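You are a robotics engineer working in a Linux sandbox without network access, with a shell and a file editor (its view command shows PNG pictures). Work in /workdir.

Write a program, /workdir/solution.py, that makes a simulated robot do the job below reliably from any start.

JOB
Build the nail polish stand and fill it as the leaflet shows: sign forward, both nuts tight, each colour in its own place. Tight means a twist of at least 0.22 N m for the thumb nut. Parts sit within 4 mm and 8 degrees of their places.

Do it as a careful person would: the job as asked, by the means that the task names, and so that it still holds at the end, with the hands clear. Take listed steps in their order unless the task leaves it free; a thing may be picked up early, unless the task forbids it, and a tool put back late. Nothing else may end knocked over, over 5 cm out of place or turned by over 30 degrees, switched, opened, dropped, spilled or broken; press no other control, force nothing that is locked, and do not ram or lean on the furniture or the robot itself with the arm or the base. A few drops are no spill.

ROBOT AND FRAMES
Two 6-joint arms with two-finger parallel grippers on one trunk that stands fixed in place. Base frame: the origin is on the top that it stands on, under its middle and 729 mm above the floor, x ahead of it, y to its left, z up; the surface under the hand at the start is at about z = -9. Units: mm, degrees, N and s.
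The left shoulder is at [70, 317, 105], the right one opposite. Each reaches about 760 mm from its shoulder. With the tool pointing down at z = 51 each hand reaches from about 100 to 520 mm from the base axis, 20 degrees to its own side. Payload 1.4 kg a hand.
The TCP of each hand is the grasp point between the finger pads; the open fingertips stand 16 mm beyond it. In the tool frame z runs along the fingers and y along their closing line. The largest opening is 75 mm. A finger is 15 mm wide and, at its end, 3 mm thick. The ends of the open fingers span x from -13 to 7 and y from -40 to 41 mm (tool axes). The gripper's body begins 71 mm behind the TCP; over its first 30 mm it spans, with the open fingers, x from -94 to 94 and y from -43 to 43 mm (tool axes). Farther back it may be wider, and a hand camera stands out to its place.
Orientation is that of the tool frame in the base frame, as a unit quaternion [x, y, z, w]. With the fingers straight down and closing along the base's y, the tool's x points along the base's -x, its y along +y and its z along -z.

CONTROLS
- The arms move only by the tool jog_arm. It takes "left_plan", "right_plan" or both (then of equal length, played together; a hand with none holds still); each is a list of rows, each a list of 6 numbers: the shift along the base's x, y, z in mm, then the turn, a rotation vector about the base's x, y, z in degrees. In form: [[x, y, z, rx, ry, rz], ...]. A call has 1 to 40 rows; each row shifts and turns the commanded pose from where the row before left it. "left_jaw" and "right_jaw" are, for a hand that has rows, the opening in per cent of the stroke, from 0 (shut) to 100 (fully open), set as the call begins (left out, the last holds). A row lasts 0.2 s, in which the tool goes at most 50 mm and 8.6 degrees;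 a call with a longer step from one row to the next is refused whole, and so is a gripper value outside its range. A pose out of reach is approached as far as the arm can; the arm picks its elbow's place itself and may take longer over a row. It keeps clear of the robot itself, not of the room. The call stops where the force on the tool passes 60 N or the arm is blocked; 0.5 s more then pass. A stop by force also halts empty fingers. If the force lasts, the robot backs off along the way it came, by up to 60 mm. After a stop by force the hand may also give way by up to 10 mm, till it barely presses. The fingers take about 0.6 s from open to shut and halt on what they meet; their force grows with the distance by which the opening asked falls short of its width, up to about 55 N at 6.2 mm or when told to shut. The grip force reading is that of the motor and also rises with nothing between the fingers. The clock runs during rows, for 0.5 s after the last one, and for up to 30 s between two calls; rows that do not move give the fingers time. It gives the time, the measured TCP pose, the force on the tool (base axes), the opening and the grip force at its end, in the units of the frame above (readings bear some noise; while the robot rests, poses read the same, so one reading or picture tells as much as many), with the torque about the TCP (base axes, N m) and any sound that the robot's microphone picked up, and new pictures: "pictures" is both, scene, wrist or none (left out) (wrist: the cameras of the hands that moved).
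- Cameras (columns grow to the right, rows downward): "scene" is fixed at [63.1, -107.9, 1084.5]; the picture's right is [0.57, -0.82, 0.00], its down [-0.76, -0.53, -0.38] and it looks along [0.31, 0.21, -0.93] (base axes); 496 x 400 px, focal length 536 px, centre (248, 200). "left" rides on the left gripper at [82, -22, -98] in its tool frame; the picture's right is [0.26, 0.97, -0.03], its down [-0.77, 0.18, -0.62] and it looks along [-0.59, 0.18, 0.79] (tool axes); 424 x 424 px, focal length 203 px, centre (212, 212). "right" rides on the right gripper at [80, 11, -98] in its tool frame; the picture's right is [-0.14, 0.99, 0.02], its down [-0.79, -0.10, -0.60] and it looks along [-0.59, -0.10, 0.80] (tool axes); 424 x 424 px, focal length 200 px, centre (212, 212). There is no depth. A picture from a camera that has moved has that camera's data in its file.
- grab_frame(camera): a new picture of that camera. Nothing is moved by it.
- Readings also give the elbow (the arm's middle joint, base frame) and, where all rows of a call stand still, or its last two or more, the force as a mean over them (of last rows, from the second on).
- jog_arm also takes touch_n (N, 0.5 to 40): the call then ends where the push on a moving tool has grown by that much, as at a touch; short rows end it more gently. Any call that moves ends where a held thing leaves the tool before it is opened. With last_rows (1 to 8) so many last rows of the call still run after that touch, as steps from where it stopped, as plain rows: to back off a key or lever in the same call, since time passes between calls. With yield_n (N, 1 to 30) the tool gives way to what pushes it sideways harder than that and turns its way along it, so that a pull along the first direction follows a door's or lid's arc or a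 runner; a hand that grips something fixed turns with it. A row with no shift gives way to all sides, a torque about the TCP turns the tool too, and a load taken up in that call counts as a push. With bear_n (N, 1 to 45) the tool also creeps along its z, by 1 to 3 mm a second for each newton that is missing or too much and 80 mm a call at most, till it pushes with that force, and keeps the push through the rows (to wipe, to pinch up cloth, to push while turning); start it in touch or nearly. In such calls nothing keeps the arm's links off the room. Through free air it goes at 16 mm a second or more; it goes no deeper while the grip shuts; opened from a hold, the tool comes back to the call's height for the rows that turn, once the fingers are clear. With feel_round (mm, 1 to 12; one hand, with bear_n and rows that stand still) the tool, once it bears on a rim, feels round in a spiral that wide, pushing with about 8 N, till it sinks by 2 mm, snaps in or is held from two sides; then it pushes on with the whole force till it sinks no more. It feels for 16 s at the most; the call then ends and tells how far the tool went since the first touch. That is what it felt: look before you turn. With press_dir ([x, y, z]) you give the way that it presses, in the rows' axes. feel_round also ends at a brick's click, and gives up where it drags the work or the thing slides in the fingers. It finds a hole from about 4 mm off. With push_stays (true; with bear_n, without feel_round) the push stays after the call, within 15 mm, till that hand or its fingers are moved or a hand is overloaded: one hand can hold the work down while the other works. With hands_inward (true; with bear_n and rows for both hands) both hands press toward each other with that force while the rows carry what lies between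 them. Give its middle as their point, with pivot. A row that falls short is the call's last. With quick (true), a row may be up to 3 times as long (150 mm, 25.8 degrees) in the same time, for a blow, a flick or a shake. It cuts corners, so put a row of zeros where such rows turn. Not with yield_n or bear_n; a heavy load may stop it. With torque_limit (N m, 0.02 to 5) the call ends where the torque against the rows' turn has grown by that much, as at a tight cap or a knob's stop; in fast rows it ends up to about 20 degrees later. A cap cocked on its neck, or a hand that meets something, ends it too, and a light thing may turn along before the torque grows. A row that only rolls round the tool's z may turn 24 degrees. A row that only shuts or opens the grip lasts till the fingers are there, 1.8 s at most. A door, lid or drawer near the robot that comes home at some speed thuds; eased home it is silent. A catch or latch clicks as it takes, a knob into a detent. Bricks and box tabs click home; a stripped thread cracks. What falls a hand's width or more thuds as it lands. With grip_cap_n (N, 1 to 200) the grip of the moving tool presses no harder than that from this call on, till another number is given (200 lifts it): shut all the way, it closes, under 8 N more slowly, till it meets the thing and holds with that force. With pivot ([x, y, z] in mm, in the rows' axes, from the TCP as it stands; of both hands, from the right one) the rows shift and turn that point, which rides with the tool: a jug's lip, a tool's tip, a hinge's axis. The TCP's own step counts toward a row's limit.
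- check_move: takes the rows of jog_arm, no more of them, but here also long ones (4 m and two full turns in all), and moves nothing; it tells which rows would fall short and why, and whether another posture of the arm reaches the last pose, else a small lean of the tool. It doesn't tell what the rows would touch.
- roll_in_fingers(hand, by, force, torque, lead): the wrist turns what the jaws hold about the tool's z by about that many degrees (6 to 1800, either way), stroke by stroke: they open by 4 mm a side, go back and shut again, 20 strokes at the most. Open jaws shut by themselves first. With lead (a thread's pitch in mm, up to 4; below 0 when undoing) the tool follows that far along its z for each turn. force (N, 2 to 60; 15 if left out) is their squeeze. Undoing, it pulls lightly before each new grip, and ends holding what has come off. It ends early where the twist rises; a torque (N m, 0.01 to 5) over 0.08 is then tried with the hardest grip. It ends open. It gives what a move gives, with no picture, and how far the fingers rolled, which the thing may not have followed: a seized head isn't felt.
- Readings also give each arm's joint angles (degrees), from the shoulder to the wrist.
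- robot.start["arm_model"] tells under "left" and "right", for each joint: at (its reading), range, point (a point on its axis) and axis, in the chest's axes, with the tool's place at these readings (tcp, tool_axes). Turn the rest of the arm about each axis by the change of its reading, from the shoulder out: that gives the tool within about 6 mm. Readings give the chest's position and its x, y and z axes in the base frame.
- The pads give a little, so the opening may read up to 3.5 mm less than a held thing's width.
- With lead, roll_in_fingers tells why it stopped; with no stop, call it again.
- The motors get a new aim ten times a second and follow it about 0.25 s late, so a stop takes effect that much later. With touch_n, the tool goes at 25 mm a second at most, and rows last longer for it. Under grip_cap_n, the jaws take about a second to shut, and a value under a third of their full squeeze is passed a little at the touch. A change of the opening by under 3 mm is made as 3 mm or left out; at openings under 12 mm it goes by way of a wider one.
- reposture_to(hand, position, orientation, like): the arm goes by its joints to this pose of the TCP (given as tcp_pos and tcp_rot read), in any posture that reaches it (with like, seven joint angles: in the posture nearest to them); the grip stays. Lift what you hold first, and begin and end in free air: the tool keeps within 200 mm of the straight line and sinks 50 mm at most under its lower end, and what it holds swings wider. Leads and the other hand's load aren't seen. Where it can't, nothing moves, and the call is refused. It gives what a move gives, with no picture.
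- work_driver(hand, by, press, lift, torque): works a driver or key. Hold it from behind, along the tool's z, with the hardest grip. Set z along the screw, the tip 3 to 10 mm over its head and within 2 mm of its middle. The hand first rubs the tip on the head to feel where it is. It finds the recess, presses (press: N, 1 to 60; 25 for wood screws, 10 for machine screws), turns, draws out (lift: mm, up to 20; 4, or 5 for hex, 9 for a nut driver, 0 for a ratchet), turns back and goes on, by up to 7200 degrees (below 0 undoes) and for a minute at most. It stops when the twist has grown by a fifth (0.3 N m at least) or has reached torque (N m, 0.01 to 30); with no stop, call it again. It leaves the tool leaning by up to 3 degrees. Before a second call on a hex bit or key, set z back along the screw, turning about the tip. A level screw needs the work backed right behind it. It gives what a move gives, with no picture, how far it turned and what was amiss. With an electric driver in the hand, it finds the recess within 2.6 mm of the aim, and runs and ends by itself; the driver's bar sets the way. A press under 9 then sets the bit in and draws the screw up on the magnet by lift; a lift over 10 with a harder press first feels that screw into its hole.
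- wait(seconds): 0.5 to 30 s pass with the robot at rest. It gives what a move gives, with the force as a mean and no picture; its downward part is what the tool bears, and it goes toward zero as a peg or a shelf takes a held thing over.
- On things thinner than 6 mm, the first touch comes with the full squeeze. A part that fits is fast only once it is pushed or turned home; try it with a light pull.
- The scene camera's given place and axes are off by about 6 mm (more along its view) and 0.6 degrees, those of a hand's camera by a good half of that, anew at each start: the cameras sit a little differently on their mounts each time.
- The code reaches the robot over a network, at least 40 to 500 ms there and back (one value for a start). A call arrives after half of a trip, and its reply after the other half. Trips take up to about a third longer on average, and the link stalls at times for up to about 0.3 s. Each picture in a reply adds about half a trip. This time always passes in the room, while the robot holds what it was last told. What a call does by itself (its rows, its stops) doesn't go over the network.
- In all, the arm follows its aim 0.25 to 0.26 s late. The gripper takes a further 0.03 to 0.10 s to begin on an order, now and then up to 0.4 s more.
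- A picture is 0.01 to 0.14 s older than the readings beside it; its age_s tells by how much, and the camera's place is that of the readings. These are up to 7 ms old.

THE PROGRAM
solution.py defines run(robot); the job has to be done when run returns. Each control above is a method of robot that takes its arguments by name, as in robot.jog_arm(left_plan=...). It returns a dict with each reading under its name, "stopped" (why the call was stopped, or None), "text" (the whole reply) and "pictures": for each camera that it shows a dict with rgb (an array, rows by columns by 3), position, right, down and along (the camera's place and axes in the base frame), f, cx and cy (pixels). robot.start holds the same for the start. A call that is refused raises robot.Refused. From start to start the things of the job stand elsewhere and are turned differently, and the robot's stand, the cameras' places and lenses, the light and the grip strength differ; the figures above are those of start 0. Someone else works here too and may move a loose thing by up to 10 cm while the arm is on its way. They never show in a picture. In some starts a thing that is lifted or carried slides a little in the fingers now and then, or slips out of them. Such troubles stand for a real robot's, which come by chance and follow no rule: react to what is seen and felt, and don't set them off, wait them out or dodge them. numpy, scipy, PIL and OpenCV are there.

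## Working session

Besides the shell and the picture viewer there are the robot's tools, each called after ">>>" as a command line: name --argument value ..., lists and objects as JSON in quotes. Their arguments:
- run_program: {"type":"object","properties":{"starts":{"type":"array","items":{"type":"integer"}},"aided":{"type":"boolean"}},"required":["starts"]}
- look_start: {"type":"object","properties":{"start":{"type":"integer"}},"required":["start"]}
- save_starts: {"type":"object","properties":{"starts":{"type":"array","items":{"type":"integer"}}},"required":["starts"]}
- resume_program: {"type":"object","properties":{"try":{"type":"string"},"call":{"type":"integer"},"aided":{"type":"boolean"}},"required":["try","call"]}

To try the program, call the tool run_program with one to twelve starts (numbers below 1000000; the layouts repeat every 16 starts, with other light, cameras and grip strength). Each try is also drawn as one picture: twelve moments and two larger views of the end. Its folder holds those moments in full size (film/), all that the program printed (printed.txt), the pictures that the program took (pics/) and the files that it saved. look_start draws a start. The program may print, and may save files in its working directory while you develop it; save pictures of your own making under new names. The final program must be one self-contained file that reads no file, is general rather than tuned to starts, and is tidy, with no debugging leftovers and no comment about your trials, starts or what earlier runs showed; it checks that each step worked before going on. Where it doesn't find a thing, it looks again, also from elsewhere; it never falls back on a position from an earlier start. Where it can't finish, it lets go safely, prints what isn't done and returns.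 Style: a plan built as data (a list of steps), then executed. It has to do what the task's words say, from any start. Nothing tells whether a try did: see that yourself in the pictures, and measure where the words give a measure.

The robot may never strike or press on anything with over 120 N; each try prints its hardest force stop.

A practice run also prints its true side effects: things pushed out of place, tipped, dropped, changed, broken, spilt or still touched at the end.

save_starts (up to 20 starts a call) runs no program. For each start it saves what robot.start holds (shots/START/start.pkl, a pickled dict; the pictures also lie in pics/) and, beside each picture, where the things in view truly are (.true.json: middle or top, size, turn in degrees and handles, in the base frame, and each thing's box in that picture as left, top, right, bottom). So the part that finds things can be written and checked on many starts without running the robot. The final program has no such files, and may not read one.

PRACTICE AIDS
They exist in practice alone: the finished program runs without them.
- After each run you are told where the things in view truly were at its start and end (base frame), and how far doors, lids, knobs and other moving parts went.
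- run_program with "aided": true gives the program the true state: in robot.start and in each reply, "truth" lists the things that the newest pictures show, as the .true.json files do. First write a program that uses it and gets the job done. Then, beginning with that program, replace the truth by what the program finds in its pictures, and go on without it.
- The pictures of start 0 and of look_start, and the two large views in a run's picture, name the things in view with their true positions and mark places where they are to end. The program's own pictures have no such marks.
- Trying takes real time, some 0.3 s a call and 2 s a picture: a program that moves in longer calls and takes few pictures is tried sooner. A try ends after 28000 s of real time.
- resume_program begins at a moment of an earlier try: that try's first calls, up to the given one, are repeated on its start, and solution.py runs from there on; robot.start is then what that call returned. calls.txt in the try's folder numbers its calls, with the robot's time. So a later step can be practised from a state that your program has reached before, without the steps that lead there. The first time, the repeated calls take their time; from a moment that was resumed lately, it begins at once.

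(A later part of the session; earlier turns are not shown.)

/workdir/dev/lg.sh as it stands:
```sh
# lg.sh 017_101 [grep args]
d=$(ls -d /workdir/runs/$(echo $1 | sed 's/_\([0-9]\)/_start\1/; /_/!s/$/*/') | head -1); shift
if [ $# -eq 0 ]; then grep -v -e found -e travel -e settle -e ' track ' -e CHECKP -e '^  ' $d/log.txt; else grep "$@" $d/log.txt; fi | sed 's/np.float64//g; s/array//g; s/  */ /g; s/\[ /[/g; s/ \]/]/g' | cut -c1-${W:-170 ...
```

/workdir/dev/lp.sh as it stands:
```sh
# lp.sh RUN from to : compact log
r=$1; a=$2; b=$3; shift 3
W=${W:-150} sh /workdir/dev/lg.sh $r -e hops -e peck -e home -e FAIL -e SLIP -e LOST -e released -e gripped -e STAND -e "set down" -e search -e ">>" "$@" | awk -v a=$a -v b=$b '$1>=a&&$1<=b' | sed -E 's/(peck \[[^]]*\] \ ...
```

```bash
cd /workdir; cat src/job.py
```

```text
# ---------------------------------------------------------------- handling the parts

# Joint angles from which the two cameras together see the whole bench.
SURVEY = {"left": ((35, -17, 6, -10, 12, 38), (36, -2, -6, -8, 22, 78), (50, 4, -14, -8, -8, 95),
                   (32, -6, -2, -22, -10, -15), (50, -16, 3, -8, -25, -70), (19, 0, -6, -15, -40, -62),
                   (0, -35, 15, -8, 0, 0), (-21, -8, -1, -10, 32, 56), (-8, -2, -10, -10, -12, 88),
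                   (-36, -14, 0, -8, 0, 6), (-42, -4, -3, -20, 25, 45), (4, -12, -2, -8, 14, -88)),
          "right": ((-20, -30, 12, -8, 4, 15), (-35, -5, -3, -14, 30, 50), (-25, -20, 6, -8, -10, 100),
                    (-9, -8, 0, -15, -24, -45), (15, -4, -8, -8, 12, -88), (4, 3, -11, -22, 0, 0),
                    (-18, -10, 2, -8, 40, 78), (35, -26, 9, -8, -6, -16), (40, -3, -4, -15, -35, -60),
                    (26, -4, -2, -27, 13, 20), (22, -2, -9, -8, -5, 75), (45, -11, -2, -10, -2, -5))}

# Where the kit lays out each kind of part, and the spots to look at for a part that is not there.
LAID_OUT = {"side": BOARD_AREA, "sign": BOARD_AREA, "shelf": BOARD_AREA,
            "nut": ((-112, -370), (218, -110)), "bottle": ((-112, 60), (218, 400))}
SEARCH_SPOTS = [(x, y) for x in (-150, 0, 160) for y in (400, 240, 80, -80, -240, -400, -560, 540)] + [(300, -240), (300, 400)]

# The points that enter a seat first, how deep they go, the part's pose against its seat as they enter,
# and the half width and the height of the space to be watched there.
Fit = collections.namedtuple("Fit", "feet depth entering watched", defaults=[pose(), (8, 2)])
FITS = {"side": Fit(((-73, 0, 0),), RAIL_TOP, pose((5, 0, 3.8), rot(-3 * EY))),
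        "shelf": Fit(((0, -RAIL_Y, 0), (0, RAIL_Y, 0)), TAB_TOP),
        "sign": Fit(((0, -RAIL_Y, 0), (0, RAIL_Y, 0)), STUD_TOP - POST_TOP),
        "nut": Fit(((0, 0, 0),), STUD_TOP - THREAD_START, watched=(12, 2)),
        "bottle": Fit(((0, 0, 0),), SHELF_TOP - POCKET_FLOOR, watched=(13, 22))}
SHOULDER_RAISED = np.array([0, -1.5, 0, 0, 0, 0])  # the arm may end a long move low
FULL_GRIP, BOTTLE_GRIP, RUNNING_GRIP = 200, 30, 16

# Twists in N m: at which a nut is felt to seat, the least that counts as tight with a margin, and the aim.
SEATING_TWIST, LEAST_TWIST, TIGHT_TWIST = 0.08, 0.28, 0.37


class Worker:
    def __init__(self, robot):
        self.scene = Scene(robot.start)
        self.drive = Drive(robot, self.scene)
        self.arms = [Arm(side, self.drive, self.scene) for side in SIDES]
        self.arms[0].other, self.arms[1].other = self.arms[::-1]
        self.random = np.random.default_rng(0)
        self.colours, self.done, self.failures = {}, set(), 0
        self.unseen, self.vain_searches = collections.Counter(), 0
        self.last_seen = {name: np.mean(area, 0) for name, area in LAID_OUT.items()} | {"bottle": np.array([60, 390])}

    # ---- looking

    def survey(self):
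        """Calibrate the arms and find the base and all loose parts."""
        shots = []
        if not self.scene.base:
            paths = {}
            for arm in self.arms:
                T = tool_at(arm.side, arm.q)
                across = cross(unit((T[:3, 3] - ARM_FOOT[arm.side]) * (1, 1, 0)), EZ)
                raised = [pose((*T[:2, 3], z), rot(across * lean) @ T[:3, :3]) for z, lean in ((170, 14), (225, 28))]
                paths[arm.side] = paced(arm.side, [arm.q] + [joints_for(arm.side, T)[0] for T in raised * int(T[2, 3] < 170)])
            self.drive.play(paths)
            for views in zip(*SURVEY.values()):
                shots += self.drive.play({side: paced(side, [self.drive.command[side], np.array(q, float)])
                                          for side, q in zip(SURVEY, views)}, look=SIDES)
            self.scene.calibrate(shots)
            for name, area in LAID_OUT.items():
                self.scene.find(shots, name, area)
            self.scene.note_looks(shots, self.scene.things)
        self.find_missing(shots)

    def look_at(self, points, count=2, **wishes):
        """Shots of some points from different sides, by the free hands in turn."""
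        shots = []
        for arm in sorted(self.arms, key=lambda arm: np.linalg.norm(ARM_FOOT[arm.side] - points[0])) * count:
            if len(shots) < count and not arm.held:
                view = arm.viewpoint(points, unlike=[shot.camera[:3, 3] for shot in shots], **wishes)
                if view is not None:
                    with contextlib.suppress(NoWay):
                        arm.other.go_home()
                        shots += arm.travel(view, look=[arm.side])
                        self.scene.align(shots[-1:])
                        show(self.scene, shots[-1:])  # DEV
        if not shots:
            raise NoWay("no camera gets a view")
        return shots

    def searches(self, name, survey):
        """Shots, with the area and the rest poses to be looked for in them, outward from where a part was last seen."""
        if survey:
            yield survey, LAID_OUT[name], [pose()]
        last, shots, reach = self.last_seen[name], [], 110 + SHAPES[name].radius
        spots = [last] + sorted(np.array(SEARCH_SPOTS), key=lambda spot: np.linalg.norm(spot - last))
        for spot in spots[:3] + spots[:7] + spots if self.vain_searches < 2 else ():
            if spot is last:
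                self.scene.mirages.clear()
            log("search", name, spot)  # DEV
            points = apply(self.scene.bench, self.scene.ground((spot - 60, spot + 60), 60).reshape(-1, 3) + 12 * EZ)
            with contextlib.suppress(NoWay):
                shots = shots[-9:] + self.look_at(points, 2 if shots else 3, elevation=60, reach=(220, 420))
            if shots:
                yield shots, (spot - reach, spot + reach), [pose()] + FALLEN[name]
        self.vain_searches += 1
        raise Failed("a %s is nowhere to be seen" % name)

    def find_missing(self, survey=()):
        """Search for each part that is not known."""
        scene = self.scene
        for name in filter(scene.missing, SHAPES):
            for shots, area, rests in self.searches(name, survey):
                doubts = 0
                for thing in scene.suspects(shots, name, area, rests, LYING_ANYHOW):
                    if scene.missing(name) and doubts < 2 and scene.merit(shots, thing, LYING_ANYHOW) > 0.47:
                        doubts += not self.confirm(thing, shots)
                if not scene.missing(name):
                    break

    def confirm(self, thing, shots):
        """Look at a suspected thing from close by, and take it up if it is there."""
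        scene, suspected = self.scene, thing.T
        scene.doubt(thing, LYING_ANYHOW)
        close = self.look_at([thing.middle], elevation=55, reach=(1.5 * thing.shape.radius + 100, 420))
        shots = close + nearest_shots(shots, thing.middle, 2)
        fits = scene.refit(shots, thing, AT_REST, SUPPORT_TO_FIND[thing.name])
        if not fits or thing.name == "side" and colour_share(close, "pink", apply(thing.T, SIDE.solids[:, :3])).mean() < 0.5:
            scene.things.remove(thing)
            scene.mirages.append(suspected)
            return False
        scene.track(shots, thing, LYING_ANYHOW)
        scene.note_looks(shots, [thing])
        log("found", thing.name, (inv(scene.base.T) @ thing.T)[:3, 3], thing.T[:3, 2], share(scene.support.get(thing, (0, 0))))  # DEV
        return True

    def lose(self, thing, point):
        """Forget a thing, so that it is searched for from this point."""
        self.scene.things.remove(thing)
        self.last_seen[thing.name] = apply(inv(self.scene.bench), point)[:2]

    def track(self, shots, thing, sigma):
        seen = self.scene.track(shots, thing, sigma)
        if not self.scene.stand_seen():
            raise Failed("the stand is not where it was")
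        return seen

    def measure(self, thing, shots):
        """Measure a thing at rest, and make sure that those around it are still in their places."""
        gone = self.scene.gone(shots, thing.T[:3, 3]) if self.track(shots, thing, AT_REST) else [thing]
        for lost in gone:
            self.lose(lost, lost.T[:3, 3])
        if gone:
            raise Failed("a %s is not where it was" % gone[0].name)

    def measure_held(self, arm, shots, within=np.inf):
        """Measure the thing in a hand; it must not have slipped by more than so many mm.

        A thing that stays hard to see, but that the fingers still feel, is taken to be as it was.
        """
        if arm.width < 2 or not self.track(shots, arm.held, IN_HAND):
            self.unseen[arm.held] += 1
            if self.unseen[arm.held] < 3 or arm.width < max(2, arm.grasp.width - 4):
                raise Failed("the %s is not seen in the hand" % arm.held.name)
        slip = difference(arm.held.T @ arm.grasp.T, pose())
        if np.linalg.norm(slip * (1, 1, 1, 0, 0.6, 0)) > within:
            log("SLIP", slip)  # DEV
            raise Failed("the %s slipped in the fingers" % arm.held.name)

    def read_leaflet(self):
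        """Read which colour belongs in which pocket."""
        leaflet, readings = self.scene.bench @ LEAFLET_POSE, []
        for _ in range(3):
            points = apply(leaflet, np.vstack([PRINTED_RINGS, PRINTED_NUTS]) - EX)
            for shot in self.look_at(points, reach=(110, 260), facing=-leaflet[:3, 0]):
                if seen := printed_tones(shot, leaflet):
                    readings.append(seen[0])
                    leaflet = seen[1]
                    log("leaflet", name_colours(seen[0], IN_PRINT), seen[0].round(2).tolist(), file="leaflet.txt")  # DEV
            if len(readings) > 1:
                names, misfit, lead = name_colours(np.median(readings, 0), IN_PRINT)
                if misfit < 0.6 and lead > 0.015 and sum(name_colours(seen, IN_PRINT)[0] == names for seen in readings) > 1:
                    self.colours = dict(zip(POCKETS, names))
                    return
        raise Failed("the leaflet's colours are not clear")

    def watch(self, arm, points, tools):
        """Bring the other hand's camera to where it sees these points while this hand goes through some poses."""
        solids = [solid for T in tools for solid in arm.solids(arm.calibration.readings_for(T))] + arm.solids()
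        view = arm.other.viewpoint(points, solids, [(tools[0] @ arm.calibration.mount)[:3, 3]], 30)
        if view is None:
            arm.other.go_home()
        elif view is not arm.other.q:
            arm.other.travel(view)

    # ---- moving parts

    def plan_hops(self, things, seat):
        """The part among these that is best brought to a seat, and the hops that bring it there."""
        choices = []
        for thing in things:
            room = self.arms[0].room([thing])
            start = InHand(self.arms[SIDES.index(thing.holder)]) if thing.holder else Station(thing, thing.T, room, TILTS_TO_TAKE)
            end = Station(thing, self.scene.on_stand(*seat), room, TILTS_TO_FIT)
            choices.append((thing, [best_hop(self.arms, start, end)], start, end))
        best = min(choices, key=lambda choice: cost_of(choice[1]))[:2]
        for thing, _, start, end in sorted(choices, key=lambda choice: choice[0].T[0, 3]):
            if cost_of(best[1]) > 7.5 and len(best[1]) == 1:
                stops = (stop_at(thing, T, end.room) for T in self.scene.free_places(thing, self.random))
                best = min(best, (thing, best_hops(self.arms, start, end, stops) or [None]), key=lambda choice: cost_of(choice[1]))
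        if not all(best[1]):
            self.clear_around(things[0])
            raise Failed("no grip brings the %s to its place" % things[0].name)
        log("hops", [(h.arm.side, round(h.cost, 1), h.grip.T[:3, 3], h.grip.T[:3, 2], (inv(self.scene.base.T) @ h.goal)[:3, 3]) for h in best[1]])  # DEV
        return best

    def take(self, thing, hop):
        """Grip a part and lift it; if it slips at that, set it back."""
        arm, scene = hop.arm, self.scene

        def at_grip(out=0.0):
            return shifted(thing.T @ hop.take.turn @ hop.grip.T, hop.take.away * out)

        with arm.trying(at_grip()):
            shots = arm.travel(at_grip(1), hop.grip.opening, [arm.side])
            self.measure(thing, shots)
            if thing.name in ("nut", "bottle"):
                named, lying = scene.bottles_by_colour(), thing.T
                scene.note_looks(shots, [thing])
                if named != scene.bottles_by_colour() or thing.T is not lying:
                    raise Failed("the %s looks different from close by" % thing.name)
            arm.settle(at_grip(0.9), hop.take.away, 2.5)
            arm.grasp, arm.way_out = hop.grip, hop.take.away
            self.measure(thing, arm.move(shifted(at_grip(), 3 * unit(hop.take.away)), 6, look=[arm.side]))
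            arm.settle(at_grip(), hop.take.away)
            arm.grip(0, grip_cap_n=BOTTLE_GRIP if thing.name == "bottle" else FULL_GRIP)
            log("gripped", arm.width, self.drive.reply[arm.side + "_finger_force"], difference(arm.tool, at_grip()))  # DEV
            if abs(arm.width - hop.grip.width + 0.6) > 3:
                raise Failed("the fingers missed the " + thing.name)
        arm.taken = thing.T @ hop.take.turn, arm.tool, hop.take.away
        along_pads = difference(inv(arm.tool) @ at_grip(), pose()) * (1, 0, 1, 0, 1, 0)
        thing.T, thing.holder, arm.held = nudged(pose(), along_pads) @ inv(hop.grip.T), arm.side, thing
        scene.doubt(thing, IN_HAND)
        arm.lift(LIFT, 4)
        arm.way_out = None
        with contextlib.suppress(Failed):
            return self.measure_held(arm, arm.look(), 6)
        lifted = arm.tool
        self.watch(arm, apply(lifted, [thing.middle, (0, 0, 16)]), [lifted, arm.taken[1]])
        arm.return_to(lifted)
        try:
            self.measure_held(arm, self.drive.play({}, look=SIDES), 6)
        except Failed:
            if arm.width > 2:
                self.set_back(arm)
            raise

    def set_back(self, arm):
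        """Set the held thing down where it was taken; a side may need some tries to find its rack."""
        (origin, taken_at, away), thing = arm.taken, arm.held

        def height():
            return thing.shape.lowest(arm.tool @ thing.T) - thing.shape.lowest(origin)

        arm.return_to(shifted(taken_at, EZ * LIFT))
        arm.way_out = away
        arm.move(pose((*taken_at[:2, 3], arm.tool[2, 3] - height() - 2), taken_at[:3, :3]), 3, touching=True)
        arm.move(arm.carrying(origin, -2), 3, touching=True)
        for stray in self.random.normal(0, (1, 1, 0), (6, 3)):
            if thing.name == "side" and height() > 5:
                arm.dip(*(arm.carrying(shifted(origin, stray), height() + z) for z in (4, -5)), touching=True)
                arm.move(arm.carrying(shifted(origin, stray), max(height() - 8, -2)), 3, touching=True)
        self.release(arm, origin)

    def release(self, arm, T, look=()):
        """Let go of the held thing at about this pose, draw back and see where it is."""
< truncated lines 270-331 >
... 1.6)) * (np.r_[miss.mean(0)[:2], 0, turned] - stray)
            stray[:2] = self.random.normal(0, 0.6 * (attempt > 2), 2)
            if miss[:, 2].min() > 0.6 and press < 7 or miss[:, 2].mean() < -1.2 and press < 8:
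                press += 1.5
        raise Failed("the %s does not go in" % thing.name)

    def fit(self, thing, hop):
        """Set the held part into its seat."""
        arm, fit = hop.arm, FITS[thing.name]
        aim, height = self.enter(thing, hop)
        seat = nudged(self.scene.true_seat(thing.name, hop.goal, fit), aim)
        level = pose(-fit.entering[0, 3] * EX)
        ways = [(fit.entering, height), (level @ pose((0, 0, fit.entering[2, 3]), fit.entering[:3, :3]), height),
                (level, max(height - 3, -2.5)), (pose(), -2.5)]
        for press, within in ((4, 2.2), (6, 2.5), (8, 3), (0, 0.4 * fit.depth)):
            ways = [arm.carrying(seat @ T @ hop.leave.turn, z) for T, z in ways]
            self.scene.shaken()
            path = [q for a, b in zip(ways, ways[1:]) for q in arm.line(a, b, 2)]
            self.measure_held(arm, arm.follow(path, touching=True, look=SIDES))
            left = apply(inv(seat) @ arm.tool @ thing.T, [*fit.feet, -np.array(fit.feet[0])])[:, 2]
            log("home", left, difference(arm.tool @ thing.T, seat @ hop.leave.turn))  # DEV
            if left.max() < within:
                self.scene.shaken()
                return self.release(arm, self.scene.true_seat(thing.name, hop.goal, fit), SIDES)
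            ways = [(pose((x, y, 0)), -press) for x, y in ((0, 0), (4, 0), (0, 4), (-4, 0), (0, -4), (0, 0))]
        raise Failed("the %s does not go home" % thing.name)

    def sits_in(self, thing, seat):
        off = inv(self.scene.on_stand(*seat)) @ thing.T
        straight = min(off[2, 2], off[0, 0] if thing.name in ("side", "sign") else 1)
        return np.linalg.norm(apply(off, thing.shape.centre) - thing.shape.centre) < 3.6 and straight > math.cos(math.radians(5))

    def seen_in(self, thing, seat):
        """Whether a thing sits in a seat; in doubt it is looked at once more."""
        if not self.sits_in(thing, seat):
            self.measure(thing, self.look_at([thing.middle], reach=(2 * thing.shape.radius + 80, 420)))
        return self.sits_in(thing, seat)

    def place(self, name, seat):
        """Bring a part to its seat; a bottle has to be of the colour that the leaflet shows there."""
        self.find_missing()
        goal = self.scene.on_stand(*seat)
        things = [self.scene.bottles_by_colour()[self.colours[seat]]] if name == "bottle" else self.scene.all(name, loose=True)
        begun = [thing for thing in things if thing.holder or np.linalg.norm((thing.T - goal)[:3, 3]) < 40]
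        for arm in self.arms:
            if arm.held and arm.held not in things:
                self.put_away(arm)
        thing = next((thing for thing in begun if not thing.holder and self.seen_in(thing, seat)), None)
        if thing is None:
            thing, hops = self.plan_hops(begun or things, seat)
            thing.seat = None
            for hop in hops:
                if thing.holder:
                    hop.arm.grasp = hop.grip
                else:
                    self.take(thing, hop)
                with hop.arm.trying(hop.goal @ hop.leave.turn @ hop.grip.T):
                    (self.fit if hop is hops[-1] or name == "side" else self.set_down)(thing, hop)
            if not self.seen_in(thing, seat):
                raise Failed("the %s does not sit right" % name)
        thing.seat = seat

    def check_sign(self):
        """See that the lettering faces the front."""
        sign, = self.scene.all("sign")
        points = apply(sign.T, [(-4, y, z) for y in (-50, 50) for z in (10, 38)])
        if not self.scene.face_sign(self.look_at(points, 1, elevation=25, facing=-sign.T[:3, 0]), sign):
            sign.seat = None
            raise Failed("the sign faces the back")

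    def tighten(self, seat):
        """Run a nut down its stud in a grip that slips once it seats, then draw it up in a firm one."""
        scene, nut = self.scene, next(nut for nut in self.scene.all("nut") if nut.seat == seat)
        low = pose(apply(scene.base.T, (*seat[:2], POST_TOP + SIGN_BAR)))
        ease, arm, grip, first = best_stroke(self.arms, shifted(low, 1.5 * EZ), self.arms[0].room([nut]))
        log("stroke", ease, arm.side, grip.T[:3, 2], first)  # DEV
        if ease < 0:
            raise Failed("no hand can turn the nut")

        def at(angle, height=1.5):
            return pose(nut.T[:3, 3] + EZ * height, rot(EZ * (first - angle))) @ grip.T

        def angle_now():
            return wrap(first - yaw_of(arm.tool @ inv(grip.T)))

        def swing(start, end, step, height=1.5, pause=0, **options):
            angles = [start] * pause + list(np.linspace(start, end, math.ceil(abs(end - start) / step) + 1))
            return arm.follow([arm.calibration.readings_for(at(angle, height)) for angle in angles], **options)

        def let_go(end, look):
            shots = swing(angle_now(), end, 8, pause=3, opening=grip.opening, look=look)
            if shots:
                scene.shaken(0.6)
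                self.measure(nut, shots)
                log("nut", (inv(low) @ nut.T)[:3, 3])  # DEV

        def twist_now():
            return self.drive.reply[arm.side + "_torque"][2] - np.median(idles)

        def draw_up(press):
            """Turn on while the nut resists; gives the twist that it has taken, and whether the stand turned along."""
            yaw, twists, widths, slid = yaw_of(scene.base.T), [0], [], False
            for angle in np.arange(0, STROKE - 4, 4):
                swing(angle, angle + 4, 2, 1.5 - press, touching=True)
                twists.append(twist_now())
                widths.append(arm.width)
                if twists[-1] > 2 * SEATING_TWIST:
                    scene.shaken(3)
                    scene.track(self.drive.play({}, look=SIDES), nut, AT_REST)
                    slid = abs(yaw_of(scene.base.T) - yaw) > 1.2
                log("twist", angle, twists[-1], yaw_of(scene.base.T) - yaw, arm.width, self.drive.command[arm.side] - arm.q)  # DEV
                runs_free = angle > 6 and max(twists[-2:]) < SEATING_TWIST and np.ptp(widths[-3:]) < 0.3
                if slid or runs_free or np.mean(twists[-2:]) > TIGHT_TWIST:
                    break
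            return np.convolve(twists, (0.5, 0.5)).max(), slid

        arm.travel(at(STROKE / 2, 20), grip.opening)
        self.watch(arm, apply(nut.T, [(x, y, 8) for x in (-14, 14) for y in (-14, 14)]), [at(a) for a in (0, STROKE / 2, STROKE)])
        self.measure(nut, arm.travel(at(STROKE / 2, 18), look=SIDES))
        arm.settle(at(STROKE / 2, 16), EZ, 2)
        arm.grasp, arm.way_out = grip, EZ * 20
        arm.move(at(STROKE / 2, 2.5), 5)
        idles, press = [0.07] * 3, 0
        for stroke in range(45):
            let_go(0, SIDES * (stroke % 4 == 0))
            nearly_down = nut.T[2, 3] - low[2, 3] < 1 or stroke > 22 or idles[-1] - np.median(idles) > SEATING_TWIST
            arm.grip(0, grip_cap_n=FULL_GRIP if nearly_down else RUNNING_GRIP)
            if abs(arm.width - grip.width) > 3.5:
                raise Failed("the fingers missed the nut")
            twist, slid = draw_up(press) if nearly_down else (0, False)
            if twist > (LEAST_TWIST if slid else TIGHT_TWIST):
                break
            press = min(press + 7 * slid, 21)
            if twist < 2 * SEATING_TWIST:
                with contextlib.suppress(Stopped):
                    swing(angle_now() + 2, STROKE, 7.5, 0 if stroke < 3 else 1, touching=True, grip_cap_n=RUNNING_GRIP)
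                idles.append(self.drive.reply[arm.side + "_torque"][2])
                log("idle", idles[-1], arm.width, self.drive.reply[arm.side + "_finger_force"])  # DEV
                nut.T = shifted(nut.T, -EZ * PITCH * STROKE / 360)
        else:
            raise Failed("the nut does not come tight")
        let_go(STROKE / 2, SIDES)
        self.measure(nut, self.draw_back(arm, SIDES))
        log("nut", (inv(low) @ nut.T)[:3, 3])  # DEV
        if nut.T[2, 3] - low[2, 3] > 3:
            raise Failed("the nut is tight before it is down")
        print("A nut is tight at %.2f N m." % twist)

    def inspect(self):
        """See that every part sits in its seat and every bottle has its pocket's colour."""
        scene = self.scene
        scene.shaken(1)
        shots = self.look_at(apply(scene.base.T, np.add(POCKETS, (-15, 0, 25))), reach=(220, 420), facing=-scene.base.T[:3, 0])
        scene.note_looks(shots, scene.all("bottle"))
        colours = {bottle: colour for colour, bottle in scene.bottles_by_colour().items()}
        for bottle, colour in colours.items():
            self.measure(bottle, shots)
            log("inspect", colour, self.colours[bottle.seat], difference(bottle.T, scene.on_stand(*bottle.seat))[:3])  # DEV
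            if colour != self.colours[bottle.seat] or not self.sits_in(bottle, bottle.seat):
                bottle.seat = None
        amiss = [thing.name for thing in scene.things if not (thing.seat and (thing.name == "nut" or self.sits_in(thing, thing.seat)))]
        if amiss:
            raise Failed("a %s is not in its place" % amiss[0])

    # ---- getting out of trouble

    def recover(self):
        """Bring both hands back into free air and note what they have lost; after repeated failures, begin afresh."""
        for arm in self.arms:
            if arm.held and arm.width < 2:
                self.lose(arm.held, apply(arm.tool, arm.held.middle))
                arm.held = None
            if arm.way_out is not None and arm.held:
                arm.way_out = None
                arm.lift(LIFT - 4, 4)
            elif arm.way_out is not None:
                self.draw_back(arm)
            if arm.held and self.failures in (4, 8):
                self.set_back(arm)
        if self.scene.base and (self.failures in (2, 5) or not self.scene.stand_seen()):
            corners = apply(self.scene.base.T, list(itertools.product((-90, 90), (-120, 120), (10,))))
            self.scene.find_stand(self.look_at(corners, 4, elevation=55, reach=(340, 460)))
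        for arm in self.arms:
            if self.scene.base and not arm.held:
                with contextlib.suppress(NoWay):
                    arm.go_home()

    def hop_aside(self, thing, start, shunned):
        """The best hop that brings a thing to a free place well away from a point, or None."""
        room = self.arms[0].room([thing])
        places = [T for T in self.scene.free_places(thing, self.random, 60) if np.linalg.norm(T[:3, 3] - shunned) > 170]
        hops = filter(None, (best_hop(self.arms, start, Station(thing, T, room)) for T in places))
        return min(hops, key=lambda hop: hop.cost - 5 * hop.goal[2, 2], default=None)

    def put_away(self, arm):
        """Set the held thing down in a free place."""
        thing, hop = arm.held, self.hop_aside(arm.held, InHand(arm), ARM_FOOT[arm.side])
        if hop is None:
            raise Failed("there is no free place for the " + thing.name)
        arm.grasp = hop.grip
        (self.fit if thing.name == "side" else self.set_down)(thing, hop)

    def clear_around(self, thing):
        """Move aside a bottle that keeps the hands from a thing."""
        def can_take(without):
            station = Station(thing, thing.T, self.arms[0].room([thing, *without]))
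            return any(station.hold(arm, grip).cost < np.inf for arm in self.arms for grip in station.grips)

        near = sorted((bottle for bottle in self.scene.all("bottle") if bottle is not thing),
                      key=lambda bottle: np.linalg.norm(bottle.middle - thing.middle) + 100 * bool(bottle.seat))
        count = 0 if thing.holder else next((count for count in range(8) if can_take(near[:count])), 0)
        for bottle in near[:count][::-1]:
            if hop := self.hop_aside(bottle, Station(bottle, bottle.T, self.arms[0].room([bottle])), thing.middle):
                bottle.seat = None
                self.take(bottle, hop)
                return self.set_down(bottle, hop)

    def stand_clear(self):
        for arm in self.arms:
            if arm.held:
                self.set_back(arm)
        for arm in sorted(self.arms, key=lambda arm: -arm.tool[2, 3]):
            arm.go_home()


# ---------------------------------------------------------------- the plan

Step = collections.namedtuple("Step", "words action arguments", defaults=[()])
ROWS = ("back", "middle", "front")
PLAN = [
    Step("find the parts", Worker.survey),
    *[Step("fit the %s side" % side, Worker.place, ("side", seat)) for side, seat in zip(SIDES, SEATS["side"])],
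    Step("read the colours from the leaflet", Worker.read_leaflet),
    *[Step("fit the %s shelf" % row, Worker.place, ("shelf", seat)) for row, seat in zip(ROWS, SEATS["shelf"])][::-1],
    Step("fit the sign", Worker.place, ("sign", SEATS["sign"][0])),
    Step("check that the sign faces forward", Worker.check_sign),
    *[step for side, seat in zip(SIDES, SEATS["nut"])
      for step in (Step("put on the %s nut" % side, Worker.place, ("nut", seat)),
                   Step("tighten the %s nut" % side, Worker.tighten, (seat,)))],
    *[Step("fill pocket %d of the %s row" % (k % 4 + 1, ROWS[k // 4]), Worker.place, ("bottle", pocket))
      for k, pocket in enumerate(POCKETS)],
    Step("check the filled stand", Worker.inspect),
]
LAST_STEP = Step("take the hands clear", Worker.stand_clear)
MOST_ATTEMPTS = 10


def attempt(robot, worker, step):
    """Carry out a step; gives whether it worked."""
    checkpoint(worker)  # DEV
    log("STEP", step.words)  # DEV
    try:
        if worker.failures:
            worker.recover()
        step.action(worker, *step.arguments)
    except (Failed, robot.Refused, np.linalg.LinAlgError) as trouble:
        print("Trying to %s: %s." % (step.words, trouble))
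        log("FAILED", trouble)  # DEV
        worker.failures += 1
        return False
    worker.failures = 0
    for arm in worker.arms:
        arm.balked.clear()
    return True


def steps_left(worker):
    filled = {(thing.name, thing.seat) for thing in worker.scene.things}
    return [step for step in PLAN if not (step.arguments in filled if step.action is Worker.place else step.words in worker.done)]


def carry_out(robot, worker):
    attempts = collections.Counter()
    while (steps := steps_left(worker)) and attempts[steps[0]] < MOST_ATTEMPTS:
        attempts[steps[0]] += 1
        if attempt(robot, worker, steps[0]):
            worker.done.add(steps[0].words)
    if not any(attempt(robot, worker, LAST_STEP) for _ in range(5)):
        steps.append(LAST_STEP)
    steps = steps[:3]  # DEV
    print("Not done: %s." % "; ".join(step.words for step in steps) if steps else "The stand is built and filled.")


def run(robot):
    carry_out(robot, Worker(robot))
```

```bash
cd /workdir; sh dev/lp.sh 035_205 760 1020 | grep -v peck | cut -c1-170
```

```text
761 SLIP [3.5 -0.1 -6.9 -2.3 0.2 1.6]
761 FAILED the bottle slipped in the fingers
763 hops [('left', (4.9), ([5.3, -0.0, 56.7]), ([0.7, -0.0, -0.7]), ([35. , 67.5, 80.]))]
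779 FAILED the bottle does not go in
791 STAND [0.1 -0.0 0.0 -0. 0. -0.0] [(0.87821831789688), (0.810510211876979), (0.786997239822132), (0.773940691211338), (0.268190375875
793 hops [('left', (1.3), ([6.1, -0.0, 56.7]), ([0.7, -0.0, -0.7]), ([107.5, -344.9, -16.3])), ('left', (4.8), ([-2.6, 0. , 58.5]), ([0.8
797 set down [5.3 2.6 0.7 -0.8 -0.1 0.4]
801 released [7.9 3.9 0.5 -0.2 -0.2 0.1]
811 gripped 13.9 27.7 [1.0 0.8 -0.2 -0.2 -0.2 0.1]
823 home [0.6 0.6] [1.1 0.6 0.6 1.4 0.4 -0.0]
827 released [0.9 -0.0 0.5 0.1 -0.9 0.0]
827 hops [('left', (2.3), ([-0.5, 0. , 59.9]), ([0.1, 0. , -0.9]), ([63.7, -237.3, -16.3])), ('left', (2.0), ([-1.9, 0. , 59.3]), ([0.6,
836 gripped 14.4 26.6 [0.1 -1.4 -0.1 -0.4 -0.1 -0.0]
845 set down [5.9 2.9 -1.0 -0.2 -0.4 -0.1]
849 released [6.3 3.6 -0.3 0.3 0.3 0.0]
857 gripped 14.2 28.6 [0.5 0.8 -0.5 0.0 -0.1 -0.1]
869 home [-0.1 -0.1] [0.8 -0.4 -0.1 0.1 -0.1 0.2]
873 released [1.0 -0.1 -0.1 0.1 0.2 0.2]
873 hops [('left', (2.4), ([-1.9, 0. , 59.3]), ([0.6, 0. , -0.7]), ([35. , -22.5, 80.]))]
882 gripped 14.2 26.4 [1.1 -0.3 -0.4 -0.0 0.2 -0.1]
891 home [0.3 0.3] [0.0 0.9 0.3 -0.5 0.4 -0.2]
895 released [-0.4 0.3 -0.2 -0.1 0.8 0.1]
895 hops [('left', (2.6), ([-1.9, 0. , 59.3]), ([0.6, 0. , -0.7]), ([35. , -67.5, 80.]))]
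905 gripped 14.2 28.3 [-0.8 1.2 -1.7 -0.0 0.1 0.2]
915 home [0.2 0.2] [0.1 -0.3 0.2 -0.3 0.2 -0.1]
919 released [0.3 0.3 -0.0 0.7 0.4 -0.5]
919 hops [('left', (2.0), ([-1.5, 0. , 59.6]), ([0.5 , 0. , -0.8]), ([-9. , 67.5, 55.]))]
927 gripped 14.0 27.9 [0.4 0.4 1.7 0.1 -0.0 0.0]
946 FAILED the bottle does not go in
950 hops [('left', (2.9), ([-1.2, -0.1, 60.9]), ([0.5, 0. , -0.8]), ([-9. , 67.5, 55.]))]
967 FAILED the bottle does not go in
979 STAND [0.1 0.0 -0.0 -0. 0. -0.0] [(0.850138643081883), (0.889791238099369), (0.81280134694751), (0.532337092046759), (0.2097386311429
981 hops [('left', (3.6), ([-0.2, 0.0, 60.9]), ([0.5 , -0.0, -0.8]), ([-9. , 67.5, 55.]))]
998 FAILED the bottle does not go in
1002 hops [('left', (4.3), ([-0.3 , 0.2, 60.7]), ([0.4, -0.0, -0.8]), ([-9. , 67.5, 55.]))]
1018 FAILED the bottle does not go in
```

```bash
cd /workdir; sed -n 268,335p src/job.py; cat src/arms.py
```

```text
    def release(self, arm, T, look=()):
        """Let go of the held thing at about this pose, draw back and see where it is."""
        thing = arm.held
        thing.T, thing.holder, arm.held = T, None, None
        self.scene.doubt(thing, AT_REST)
        arm.grip(arm.width + 6)
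        self.measure(thing, self.draw_back(arm, look or [arm.side]))
        log("released", difference(thing.T, T))  # DEV

    def draw_back(self, arm, look=()):
        """Open the fingers and take them away from what is between them."""
        way, arm.way_out = arm.way_out, None
        arm.grip(arm.grasp.opening)
        return arm.move(shifted(arm.tool, way), 7, look=look)

    def set_down(self, thing, hop):
        """Stand the held thing on the board."""
        arm, goal, floor = hop.arm, hop.goal @ hop.leave.turn, thing.shape.lowest(hop.goal)
        goal = shifted(goal, EZ * (floor - thing.shape.lowest(goal)))
        self.measure_held(arm, arm.travel(arm.carrying(goal, LIFT - 3), look=[arm.side]), 8)
        arm.way_out = hop.leave.away
        arm.move(arm.carrying(goal, 5), 5)
        for press in (1, 3, 5) if thing.name == "nut" else (3, 6, 9):
            self.measure_held(arm, arm.move(arm.carrying(goal, -press), 2.5, touching=True, look=[arm.side]))
            log("set down", difference(arm.tool @ thing.T, goal))  # DEV
            if thing.shape.lowest(arm.tool @ thing.T) < floor + 1.2:
                break
        self.release(arm, hop.goal)

    def enter(self, thing, hop):
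        """Peck at a seat till the part's feet are in it; gives the correction of the aim and the last height."""
        arm, fit, scene = hop.arm, FITS[thing.name], self.scene

        def entering():
            return shifted(scene.true_seat(thing.name, hop.goal, fit) @ fit.entering @ hop.leave.turn, EZ * fit.depth)

        def dip(high, low, **options):
            return arm.dip(*(arm.carrying(nudged(entering(), aim + stray), height) for height in (high, low)), **options)

        aim, stray, press = np.r_[-7 * (thing.name == "shelf") * hop.goal[:3, 0], 0, 0, 0], np.zeros(6), 4.0
        half, high = fit.watched
        points = [apply(hop.goal, foot) + (x, y, fit.depth + z) for foot in fit.feet
                  for x, y, z in itertools.product((-half, half), (-half, half), {2, high})]
        above = arm.carrying(nudged(hop.goal @ hop.leave.turn, aim), LIFT)
        arm.travel(arm.calibration.readings_for(above) + SHOULDER_RAISED * (fit.depth > 10))
        self.watch(arm, points, [arm.carrying(hop.goal @ hop.leave.turn)])
        arm.return_to(above)
        self.measure_held(arm, self.drive.play({}, look=SIDES), 7)
        arm.way_out = hop.leave.away
        if aim.any():
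            dip(9, 4)
        aim[:] = 0
        self.measure_held(arm, dip(6, 2.5, look=SIDES), 7)
        for attempt in range(10):
            scene.shaken()
            self.measure_held(arm, dip(4.5, -press, touching=True, look=SIDES), 9)
            miss = apply(arm.tool @ thing.T, fit.feet) - apply(entering(), fit.feet)
            log("peck", (miss @ hop.goal[:3, :3]).ravel(), difference(arm.tool @ thing.T, entering())[3:], aim, press)  # DEV
            if miss[:, 2].max() < -2 and np.abs(miss[:, :2]).max() < 3.5:
                return aim + stray, fit.depth - press
            if miss[:, 2].min() < -2 and np.abs(miss[:, :2]).max() > 6:
                raise Failed("the %s is caught beside its seat" % thing.name)
            turned = difference(arm.tool @ thing.T, entering())[3:] * (0.3, 0.3, thing.name in ("side", "shelf", "sign"))
            aim -= max(0.3, 1 / (attempt + 1.6)) * (np.r_[miss.mean(0)[:2], 0, turned] - stray)
            stray[:2] = self.random.normal(0, 0.6 * (attempt > 2), 2)
            if miss[:, 2].min() > 0.6 and press < 7 or miss[:, 2].mean() < -1.2 and press < 8:
                press += 1.5
        raise Failed("the %s does not go in" % thing.name)


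# ---------------------------------------------------------------- driving the joints

FULLY_OPEN = 75.0


class Failed(Exception):
    """A step did not work out."""


class Stopped(Failed):
    """The robot ended a move early."""


class NoWay(Failed):
    """An arm cannot go where it should."""


def tool_at(side, q):
    return chain(side, q)[-1]


def paced(side, waypoints, millimetres=40.0, degrees=6.5):
    """Joint angles, row by row, along straight lines between waypoints, easing in and out."""
    rows = []
    for a, b in zip(waypoints, waypoints[1:]):
        poses = [tool_at(side, a + (b - a) * t) for t in np.linspace(0, 1, 6)]
        steps = np.array([difference(B, A) for A, B in zip(poses, poses[1:])]).reshape(-1, 2, 3)
        need = 5 * (np.linalg.norm(steps, axis=2) / (millimetres, degrees)).max()
        shares = np.ones(1) if need < 0.3 else np.r_[0.3, np.ones(math.ceil(max(need - 0.6, 0))), 0.3]
        rows += [a + (b - a) * t for t in np.cumsum(shares) / shares.sum()]
    return rows


class Friction:
    """By how much each joint trails its command: a bias, a lag against its way of turning and a sag with reach."""

    def __init__(self):
        self.state = np.c_[np.zeros(6), [0.28, 0.48, 0.5, 0.4, 0.48, 0.46], [0, -0.4, -0.1, 0, 0, 0]]
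        self.covariance = np.tile(np.diag([0.15 ** 2, 0.12 ** 2, 0.2 ** 2]), (6, 1, 1))
        self.way = np.zeros(6)

    def _terms(self, q):
        return np.c_[np.ones(6), self.way, np.full(6, (q[1] - 5) / 30)]

    def lead(self, q, turn):
        """How far the command has to lead the joints after they turn by this much more."""
        self.way = np.clip(self.way + turn / 0.15, -1, 1)
        return (self.state * self._terms(q)).sum(1)

    def learn(self, q, lag, turned):
        self.covariance[:, 0, 0] += 0.02 ** 2 + 0.0008 * min(turned.max(), 40)
        self.covariance[:, 1, 1] += 0.01 ** 2
        for joint in np.flatnonzero((turned > 0.3) & (np.abs(self.way) == 1)):
            row = self._terms(q)[joint]
            gain = self.covariance[joint] @ row / (row @ self.covariance[joint] @ row + 0.2 ** 2)
            self.state[joint] += gain * np.clip(lag[joint] - row @ self.state[joint], -1, 1)
            self.covariance[joint] -= np.outer(gain, row @ self.covariance[joint])


class Drive:
    """The robot's controls in terms of joint angles, with what was last commanded and read."""

    def __init__(self, robot, scene):
        self.robot, self.scene = robot, scene
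        self.q = {side: read_joints(robot.start, side) for side in SIDES}
        self.command = dict(self.q)
        self._note(robot.start)

    def _note(self, reply):
        self.reply = reply
        for side in SIDES:
            q = read_joints(reply, side)
            if np.abs(q - self.q[side]).max() > 0.3:
                self.scene.arm_moved(side, np.abs(q - self.q[side]).max())
            self.q[side] = q

    def play(self, paths, opening=None, look=(), **options):
        """Command rows of joint angles for one or both arms; gives the shots of the cameras in look."""
        paths = {side: [self.command[side]] + list(paths.get(side, [])) for side in {*paths, *look}}
        stops = [np.array([path[min(k, len(path) - 1)] for path in paths.values()])
                 for k in range(max(map(len, paths.values())) + bool(look))]

        def steps(start, end):
            return np.array([difference(tool_at(side, b), tool_at(side, a)) for side, a, b in zip(paths, start, end)])

        aims = stops[:1]
        for start, end in zip(stops, stops[1:]):
            pieces = int((np.linalg.norm(steps(start, end).reshape(-1, 2, 3), axis=2) / (45, 8.05)).max()) + 1
            aims += list(np.linspace(start, end, pieces + 1)[1:])
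        for side, width in (opening or {}).items():
            options[side + "_jaw"] = float(np.clip(100 * width / FULLY_OPEN, 0, 100))
        while len(aims) > 1:
            some, aims = aims[:41], aims[40:]
            rows = np.array([steps(start, end) for start, end in zip(some, some[1:])]).round(4)
            plans = {side + "_plan": rows[:, n].tolist() for n, side in enumerate(paths)}
            if np.ptp(some, axis=0).max() > 5 and "fall short" in (verdict := self.robot.check_move(**plans)["text"]):
                raise NoWay(verdict)
            if look and len(aims) < 2:
                options["pictures"] = "wrist"
            self._note(self.robot.jog_arm(**plans, **options))
            halted = [side for side in paths if self.reply["stopped"] or side + " hand out of reach" in self.reply["text"]]
            self.command.update({side: self.q[side] if side in halted else q for side, q in zip(paths, some[-1])})
            if halted:
                raise Stopped(self.reply["stopped"] or "the %s hand is out of reach" % halted[0])
        return [Shot(self.reply, side, self.scene.calibration) for side in look]


# ---------------------------------------------------------------- one arm among the things

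HOME = {"left": np.array([30.0, -28, 6, -14, 0, 0]), "right": np.array([-10.0, -28, 6, -14, 0, 0])}
LEVERS = np.radians([450, 450, 400, 280, 200, 130])  # mm that the hand goes for each degree
TRAVEL_GAP, ARMS_GAP = 16.0, 36.0


class Arm:
    def __init__(self, side, drive, scene):
        self.side, self.drive, self.scene = side, drive, scene
        self.calibration = scene.calibration[side]
        self.friction = Friction()
        self.random = np.random.default_rng(len(side))
        self.held = self.other = self.grasp = self.way_out = self.taken = None
        self.balked = []

    @property
    def q(self):
        return self.drive.q[self.side]

    @property
    def width(self):
        return self.drive.reply[self.side + "_width"]

    @property
    def tool(self):
        return self.calibration.tool(self.q)[0]

    def carrying(self, T, height=0.0):
        """The tool pose that brings the held thing so far above a pose."""
        return shifted(T, EZ * height) @ inv(self.held.T)

    def solids(self, q=None):
        solids = arm_solids(self.calibration, self.q if q is None else q, self.width)
        return solids + ([(self.held.shape, solids[-1][1] @ self.held.T)] if self.held else [])

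    def room(self, without=(), more=()):
        """What the arm must keep clear of, apart from the other arm."""
        things = [(thing.shape, thing.T) for thing in self.scene.things if not thing.holder and thing not in without]
        feet = [(LINK_SHAPES[0], calibration.foot) for calibration in self.scene.calibration.values()]
        return Obstacles(things + self.scene.fixtures + feet + list(more))

    def balls(self, width=None):
        balls = hand_balls(self.width if width is None else width, self.calibration.mount)
        return np.vstack([balls, moved_balls(self.held.T, self.held.shape.balls())]) if self.held else balls

    def gap(self, q, room, balls):
        frames = self.calibration.frames(q)
        links = np.vstack([moved_balls(frames[link], some) for link, some in LINK_BALLS.items()])
        return min(room.gap(moved_balls(frames[-1], balls)), room.gap(links))

    def route(self, goal, width=None):
        """Waypoints from here to the goal that keep clear of everything; a load rather goes up first, then across."""
        room, balls = self.room(more=self.other.solids()), self.balls(width)
        ends = np.array([self.q, goal])
        end_gaps = np.array([self.gap(q, room, balls) for q in ends])

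        def spare(q):
            away = np.linalg.norm((q - ends) * LEVERS, axis=1)
            wanted = min(care * TRAVEL_GAP, (end_gaps - 1.5 + 0.06 * care ** 2 * away).min())
            return self.gap(q, room, balls) - wanted

        @functools.lru_cache(None)
        def is_free(i, j):
            length, gone = np.abs(nodes[j] - nodes[i]) @ LEVERS, 3.0
            while gone < length:
                left = spare(nodes[i] + (nodes[j] - nodes[i]) * gone / length)
                if left < 0:
                    return False
                gone += 8 + left
            return True

        def above(share, height):
            """Joint angles for a place so far along the straight way, and so high above it."""
            start, here, end = (self.calibration.tool(ends[0] + (goal - ends[0]) * t)[0] for t in (0, share, 1))
            return self.calibration.roughly_for(pose((start + (end - start) * share)[:3, 3] + EZ * height, here[:3, :3]))[0]

        def scattered(count):
            """Joint angles above the straight way, then such as lie around those found so far."""
            if count and len(nodes) == 2:
                shares = (0, 1, 0.3, 0.6) if self.held else (0, 1)
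                yield from itertools.starmap(above, itertools.product(shares, (15, 32, 52, 75, 100, 135)))
            for _ in range(count - 1):
                a, b = (nodes[k] for k in self.random.integers(min(len(nodes), 30), size=2))
                spread = self.random.normal((0, -12, -8, 0, 0, 0), (8, 8, 8, 10, 12, 15)) * self.random.uniform(0.2, 1.4)
                yield a + (b - a) * max(0, self.random.uniform(-0.5, 0.5)) + spread

        nodes = list(ends)
        for count, care in ((0, 1), *[(1, 1)] * bool(self.held), (40, 1), (80, 0.85), (160, 0.65)):
            if care < 1:
                is_free.cache_clear()
            for q in scattered(count):
                q = np.clip(q, JOINT_LOW + 2, JOINT_HIGH - 2)
                if q[2] > -55 and spare(q) > 0:
                    nodes.append(q)
            lengths = spatial.distance.squareform(spatial.distance.pdist(np.array(nodes) * LEVERS)) + 60
            if self.held:
                places = np.array([tool_at(self.side, q)[:2, 3] for q in nodes])
                lengths[0, np.linalg.norm(places - places[0], axis=1) < 15] *= 0.4
            for _ in range(3 * len(nodes)):
                before = sparse.csgraph.dijkstra(lengths, indices=0, return_predecessors=True)[1]
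                if before[1] < 0:
                    break
                way = [1]
                while way[0]:
                    way.insert(0, before[way[0]])
                blocked = next((pair for pair in zip(way, way[1:]) if not is_free(*sorted(pair))), None)
                if blocked is None:
                    return [nodes[i] for i in way]
                lengths[blocked] = lengths[blocked[::-1]] = 0
        raise NoWay("the %s arm has no free way" % self.side)

    def follow(self, path, opening=None, look=(), touching=False, **options):
        """Go along joint readings."""
        passed = [self.q] + path
        commands = [q + self.friction.lead(q, q - before) for before, q in zip(passed, path)]
        shots = self.drive.play({self.side: commands}, None if opening is None else {self.side: opening}, look, **options)
        if not touching:
            log("fr", self.side[0], *self.q, *(commands[-1] - self.q), *self.friction.way, *(path[-1] - self.q), *(path[-1] - passed[max(len(passed) - 4, 0)]), file="friction.txt")  # DEV
            self.friction.learn(self.q, commands[-1] - self.q, np.ptp(passed, axis=0))
        return shots

    def go(self, goal, opening=None, look=()):
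        """Go through free air to joint readings while the other arm stays where it is."""
        waypoints = self.route(goal, max(self.width, opening or 0))
        log("travel", self.side, goal, len(waypoints))  # DEV
        return self.follow(paced(self.side, waypoints, 28 if self.held else 36), opening, look)

    def travel(self, goal, opening=None, look=()):
        """Go through free air to joint readings or to a tool pose; the other arm makes way if it has to."""
        goal = self.calibration.readings_for(goal) if np.ndim(goal) == 2 else goal
        if self.gap(goal, Obstacles(self.other.solids()), self.balls(max(self.width, opening or 0))) < ARMS_GAP - 4:
            self.other.go_home()
        for make_way in (self.other.go_home, self.go_home):
            with contextlib.suppress(NoWay):
                return self.go(goal, opening, look)
            log("NOWAY", self.side)  # DEV
            make_way()
        return self.go(goal, opening, look)

    def return_to(self, T):
        """Come back to a tool pose after making way."""
        if np.linalg.norm(difference(self.tool, T)) > 25:
            self.travel(T)

    def go_home(self):
        if np.abs(self.q - HOME[self.side]).max() > 3:
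            try:
                self.go(HOME[self.side])
            except NoWay:
                self.other.go(HOME[self.other.side])
                self.go(HOME[self.side])

    def line(self, start, end, step):
        """Joint readings along the straight way between two tool poses."""
        change = difference(end, start)
        count = math.ceil(max(np.linalg.norm(change[:3]) / step, np.linalg.norm(change[3:]) / 4, 0.1))
        return [self.calibration.readings_for(nudged(start, change * k / count)) for k in range(1, count + 1)]

    def move(self, T, step=12.0, **options):
        return self.follow(self.line(self.tool, T, step), **options)

    def lift(self, height, step):
        """Go straight up, and once more if friction keeps the hand back."""
        goal = shifted(self.tool, EZ * height)
        self.move(goal, step)
        short = goal[2, 3] - self.tool[2, 3]
        if short > 4:
            self.move(shifted(goal, EZ * min(short, 10)), step)

    def dip(self, start, end, **options):
        """Go back to one pose and from there to another, so that every joint's friction is known."""
        top, rest = self.calibration.readings_for(start), self.line(start, end, 2.5)
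        return self.follow([top, top + 0.4 * np.sign(top - rest[-1]), top] + rest, **options)

    def settle(self, T, away, within=1.3):
        """Come to a tool pose from a little way off, till the TCP is within so many mm of it."""
        for attempt in range(6):
            log("  settle", difference(self.tool, T))  # DEV
            if np.linalg.norm(difference(self.tool, T)[:3] * (1, 1, 0.6)) < within + 0.2 * attempt:
                break
            self.dip(shifted(T, 4 * unit(away)), T)
        if np.linalg.norm(difference(self.tool, T)[:3]) > within + 3.5:
            raise Failed("the %s hand does not get there" % self.side)

    @contextlib.contextmanager
    def trying(self, T):
        """Note a tool pose as one that has not worked, if what is done at it fails."""
        self.balked.append(T)
        yield
        self.balked.pop()

    def misgiving(self, T):
        """The extra cost of a tool pose like those that have not worked."""
        return sum(3 * math.exp(-np.sum((difference(T, other) / 28) ** 2)) for other in self.balked)

    def grip(self, opening, look=(), **options):
        """Move the fingers while the arm keeps its command."""
        return self.drive.play({self.side: [self.drive.command[self.side]]}, {self.side: opening}, look, **options)

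    def look(self):
        return self.drive.play({}, look=[self.side])

    def viewpoint(self, points, others=(), unlike=(), elevation=40.0, reach=(120, 420), facing=(0, 0, 0)):
        """Joint readings from which the camera sees the points well, from another side than the eyes in unlike."""
        points = np.asarray(points, float)
        middle, balls = points.mean(0), self.balls()
        rooms = [(self.room(), 24)] + [(Obstacles(others), ARMS_GAP) for _ in others[:1]]
        blockers = [(thing.shape, thing.T) for thing in self.scene.things if not thing.holder] + list(others)
        mount, tools, choices = self.calibration.mount, [self.tool], []
        heading = math.degrees(math.atan2(*(middle - ARM_FOOT[self.side])[1::-1]))
        for yaw, lean, roll, far, x, y in self.random.uniform((-130, -25, -45, reach[0], -0.5, -0.75),
                                                              (130, 75, 45, reach[1], 0.5, -0.1), (2000, 6)):
            R = hand_turn(heading + yaw, lean, roll)
            tools.append(pose(middle - R @ apply(mount, far * unit((x, y, 1))), R))
        for T in tools:
            q, margin = (self.q, 99) if T is tools[0] else self.calibration.roughly_for(T)
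            if margin > 3 and q[2] > -42:
                camera = T @ mount
                local, toward = apply(inv(camera), points), unit(camera[:3, 3] - middle)
                framed = (np.abs(local[:, :2] / np.maximum(local[:, 2:], 1) - (0, -0.42)) < (0.8, 0.45)).all(1)
                cost = (max(np.linalg.norm(local.mean(0)), reach[0]) / 100 + abs(math.degrees(math.asin(toward[2])) - elevation) / 25
                        + 6 * (1 - framed.mean()) + sum(2.5 * (toward @ unit(eye - middle)) ** 4 for eye in unlike)
                        - 4 * toward @ facing + np.abs(q - self.q).max() / 200 + 0.6 * (q is not self.q)
                        + max(-40 - q[1], 0) / 10)
                choices.append((cost, q, camera[:3, 3]))
        best = (np.inf, None)
        for cost, q, eye in sorted(choices, key=lambda choice: choice[0]):
            if cost < best[0] and all(self.gap(q, room, balls) > gap for room, gap in rooms):
                best = min(best, (cost + 4 * hidden(eye, points, blockers, 1).mean(), q), key=lambda choice: choice[0])
        return best[1]
```

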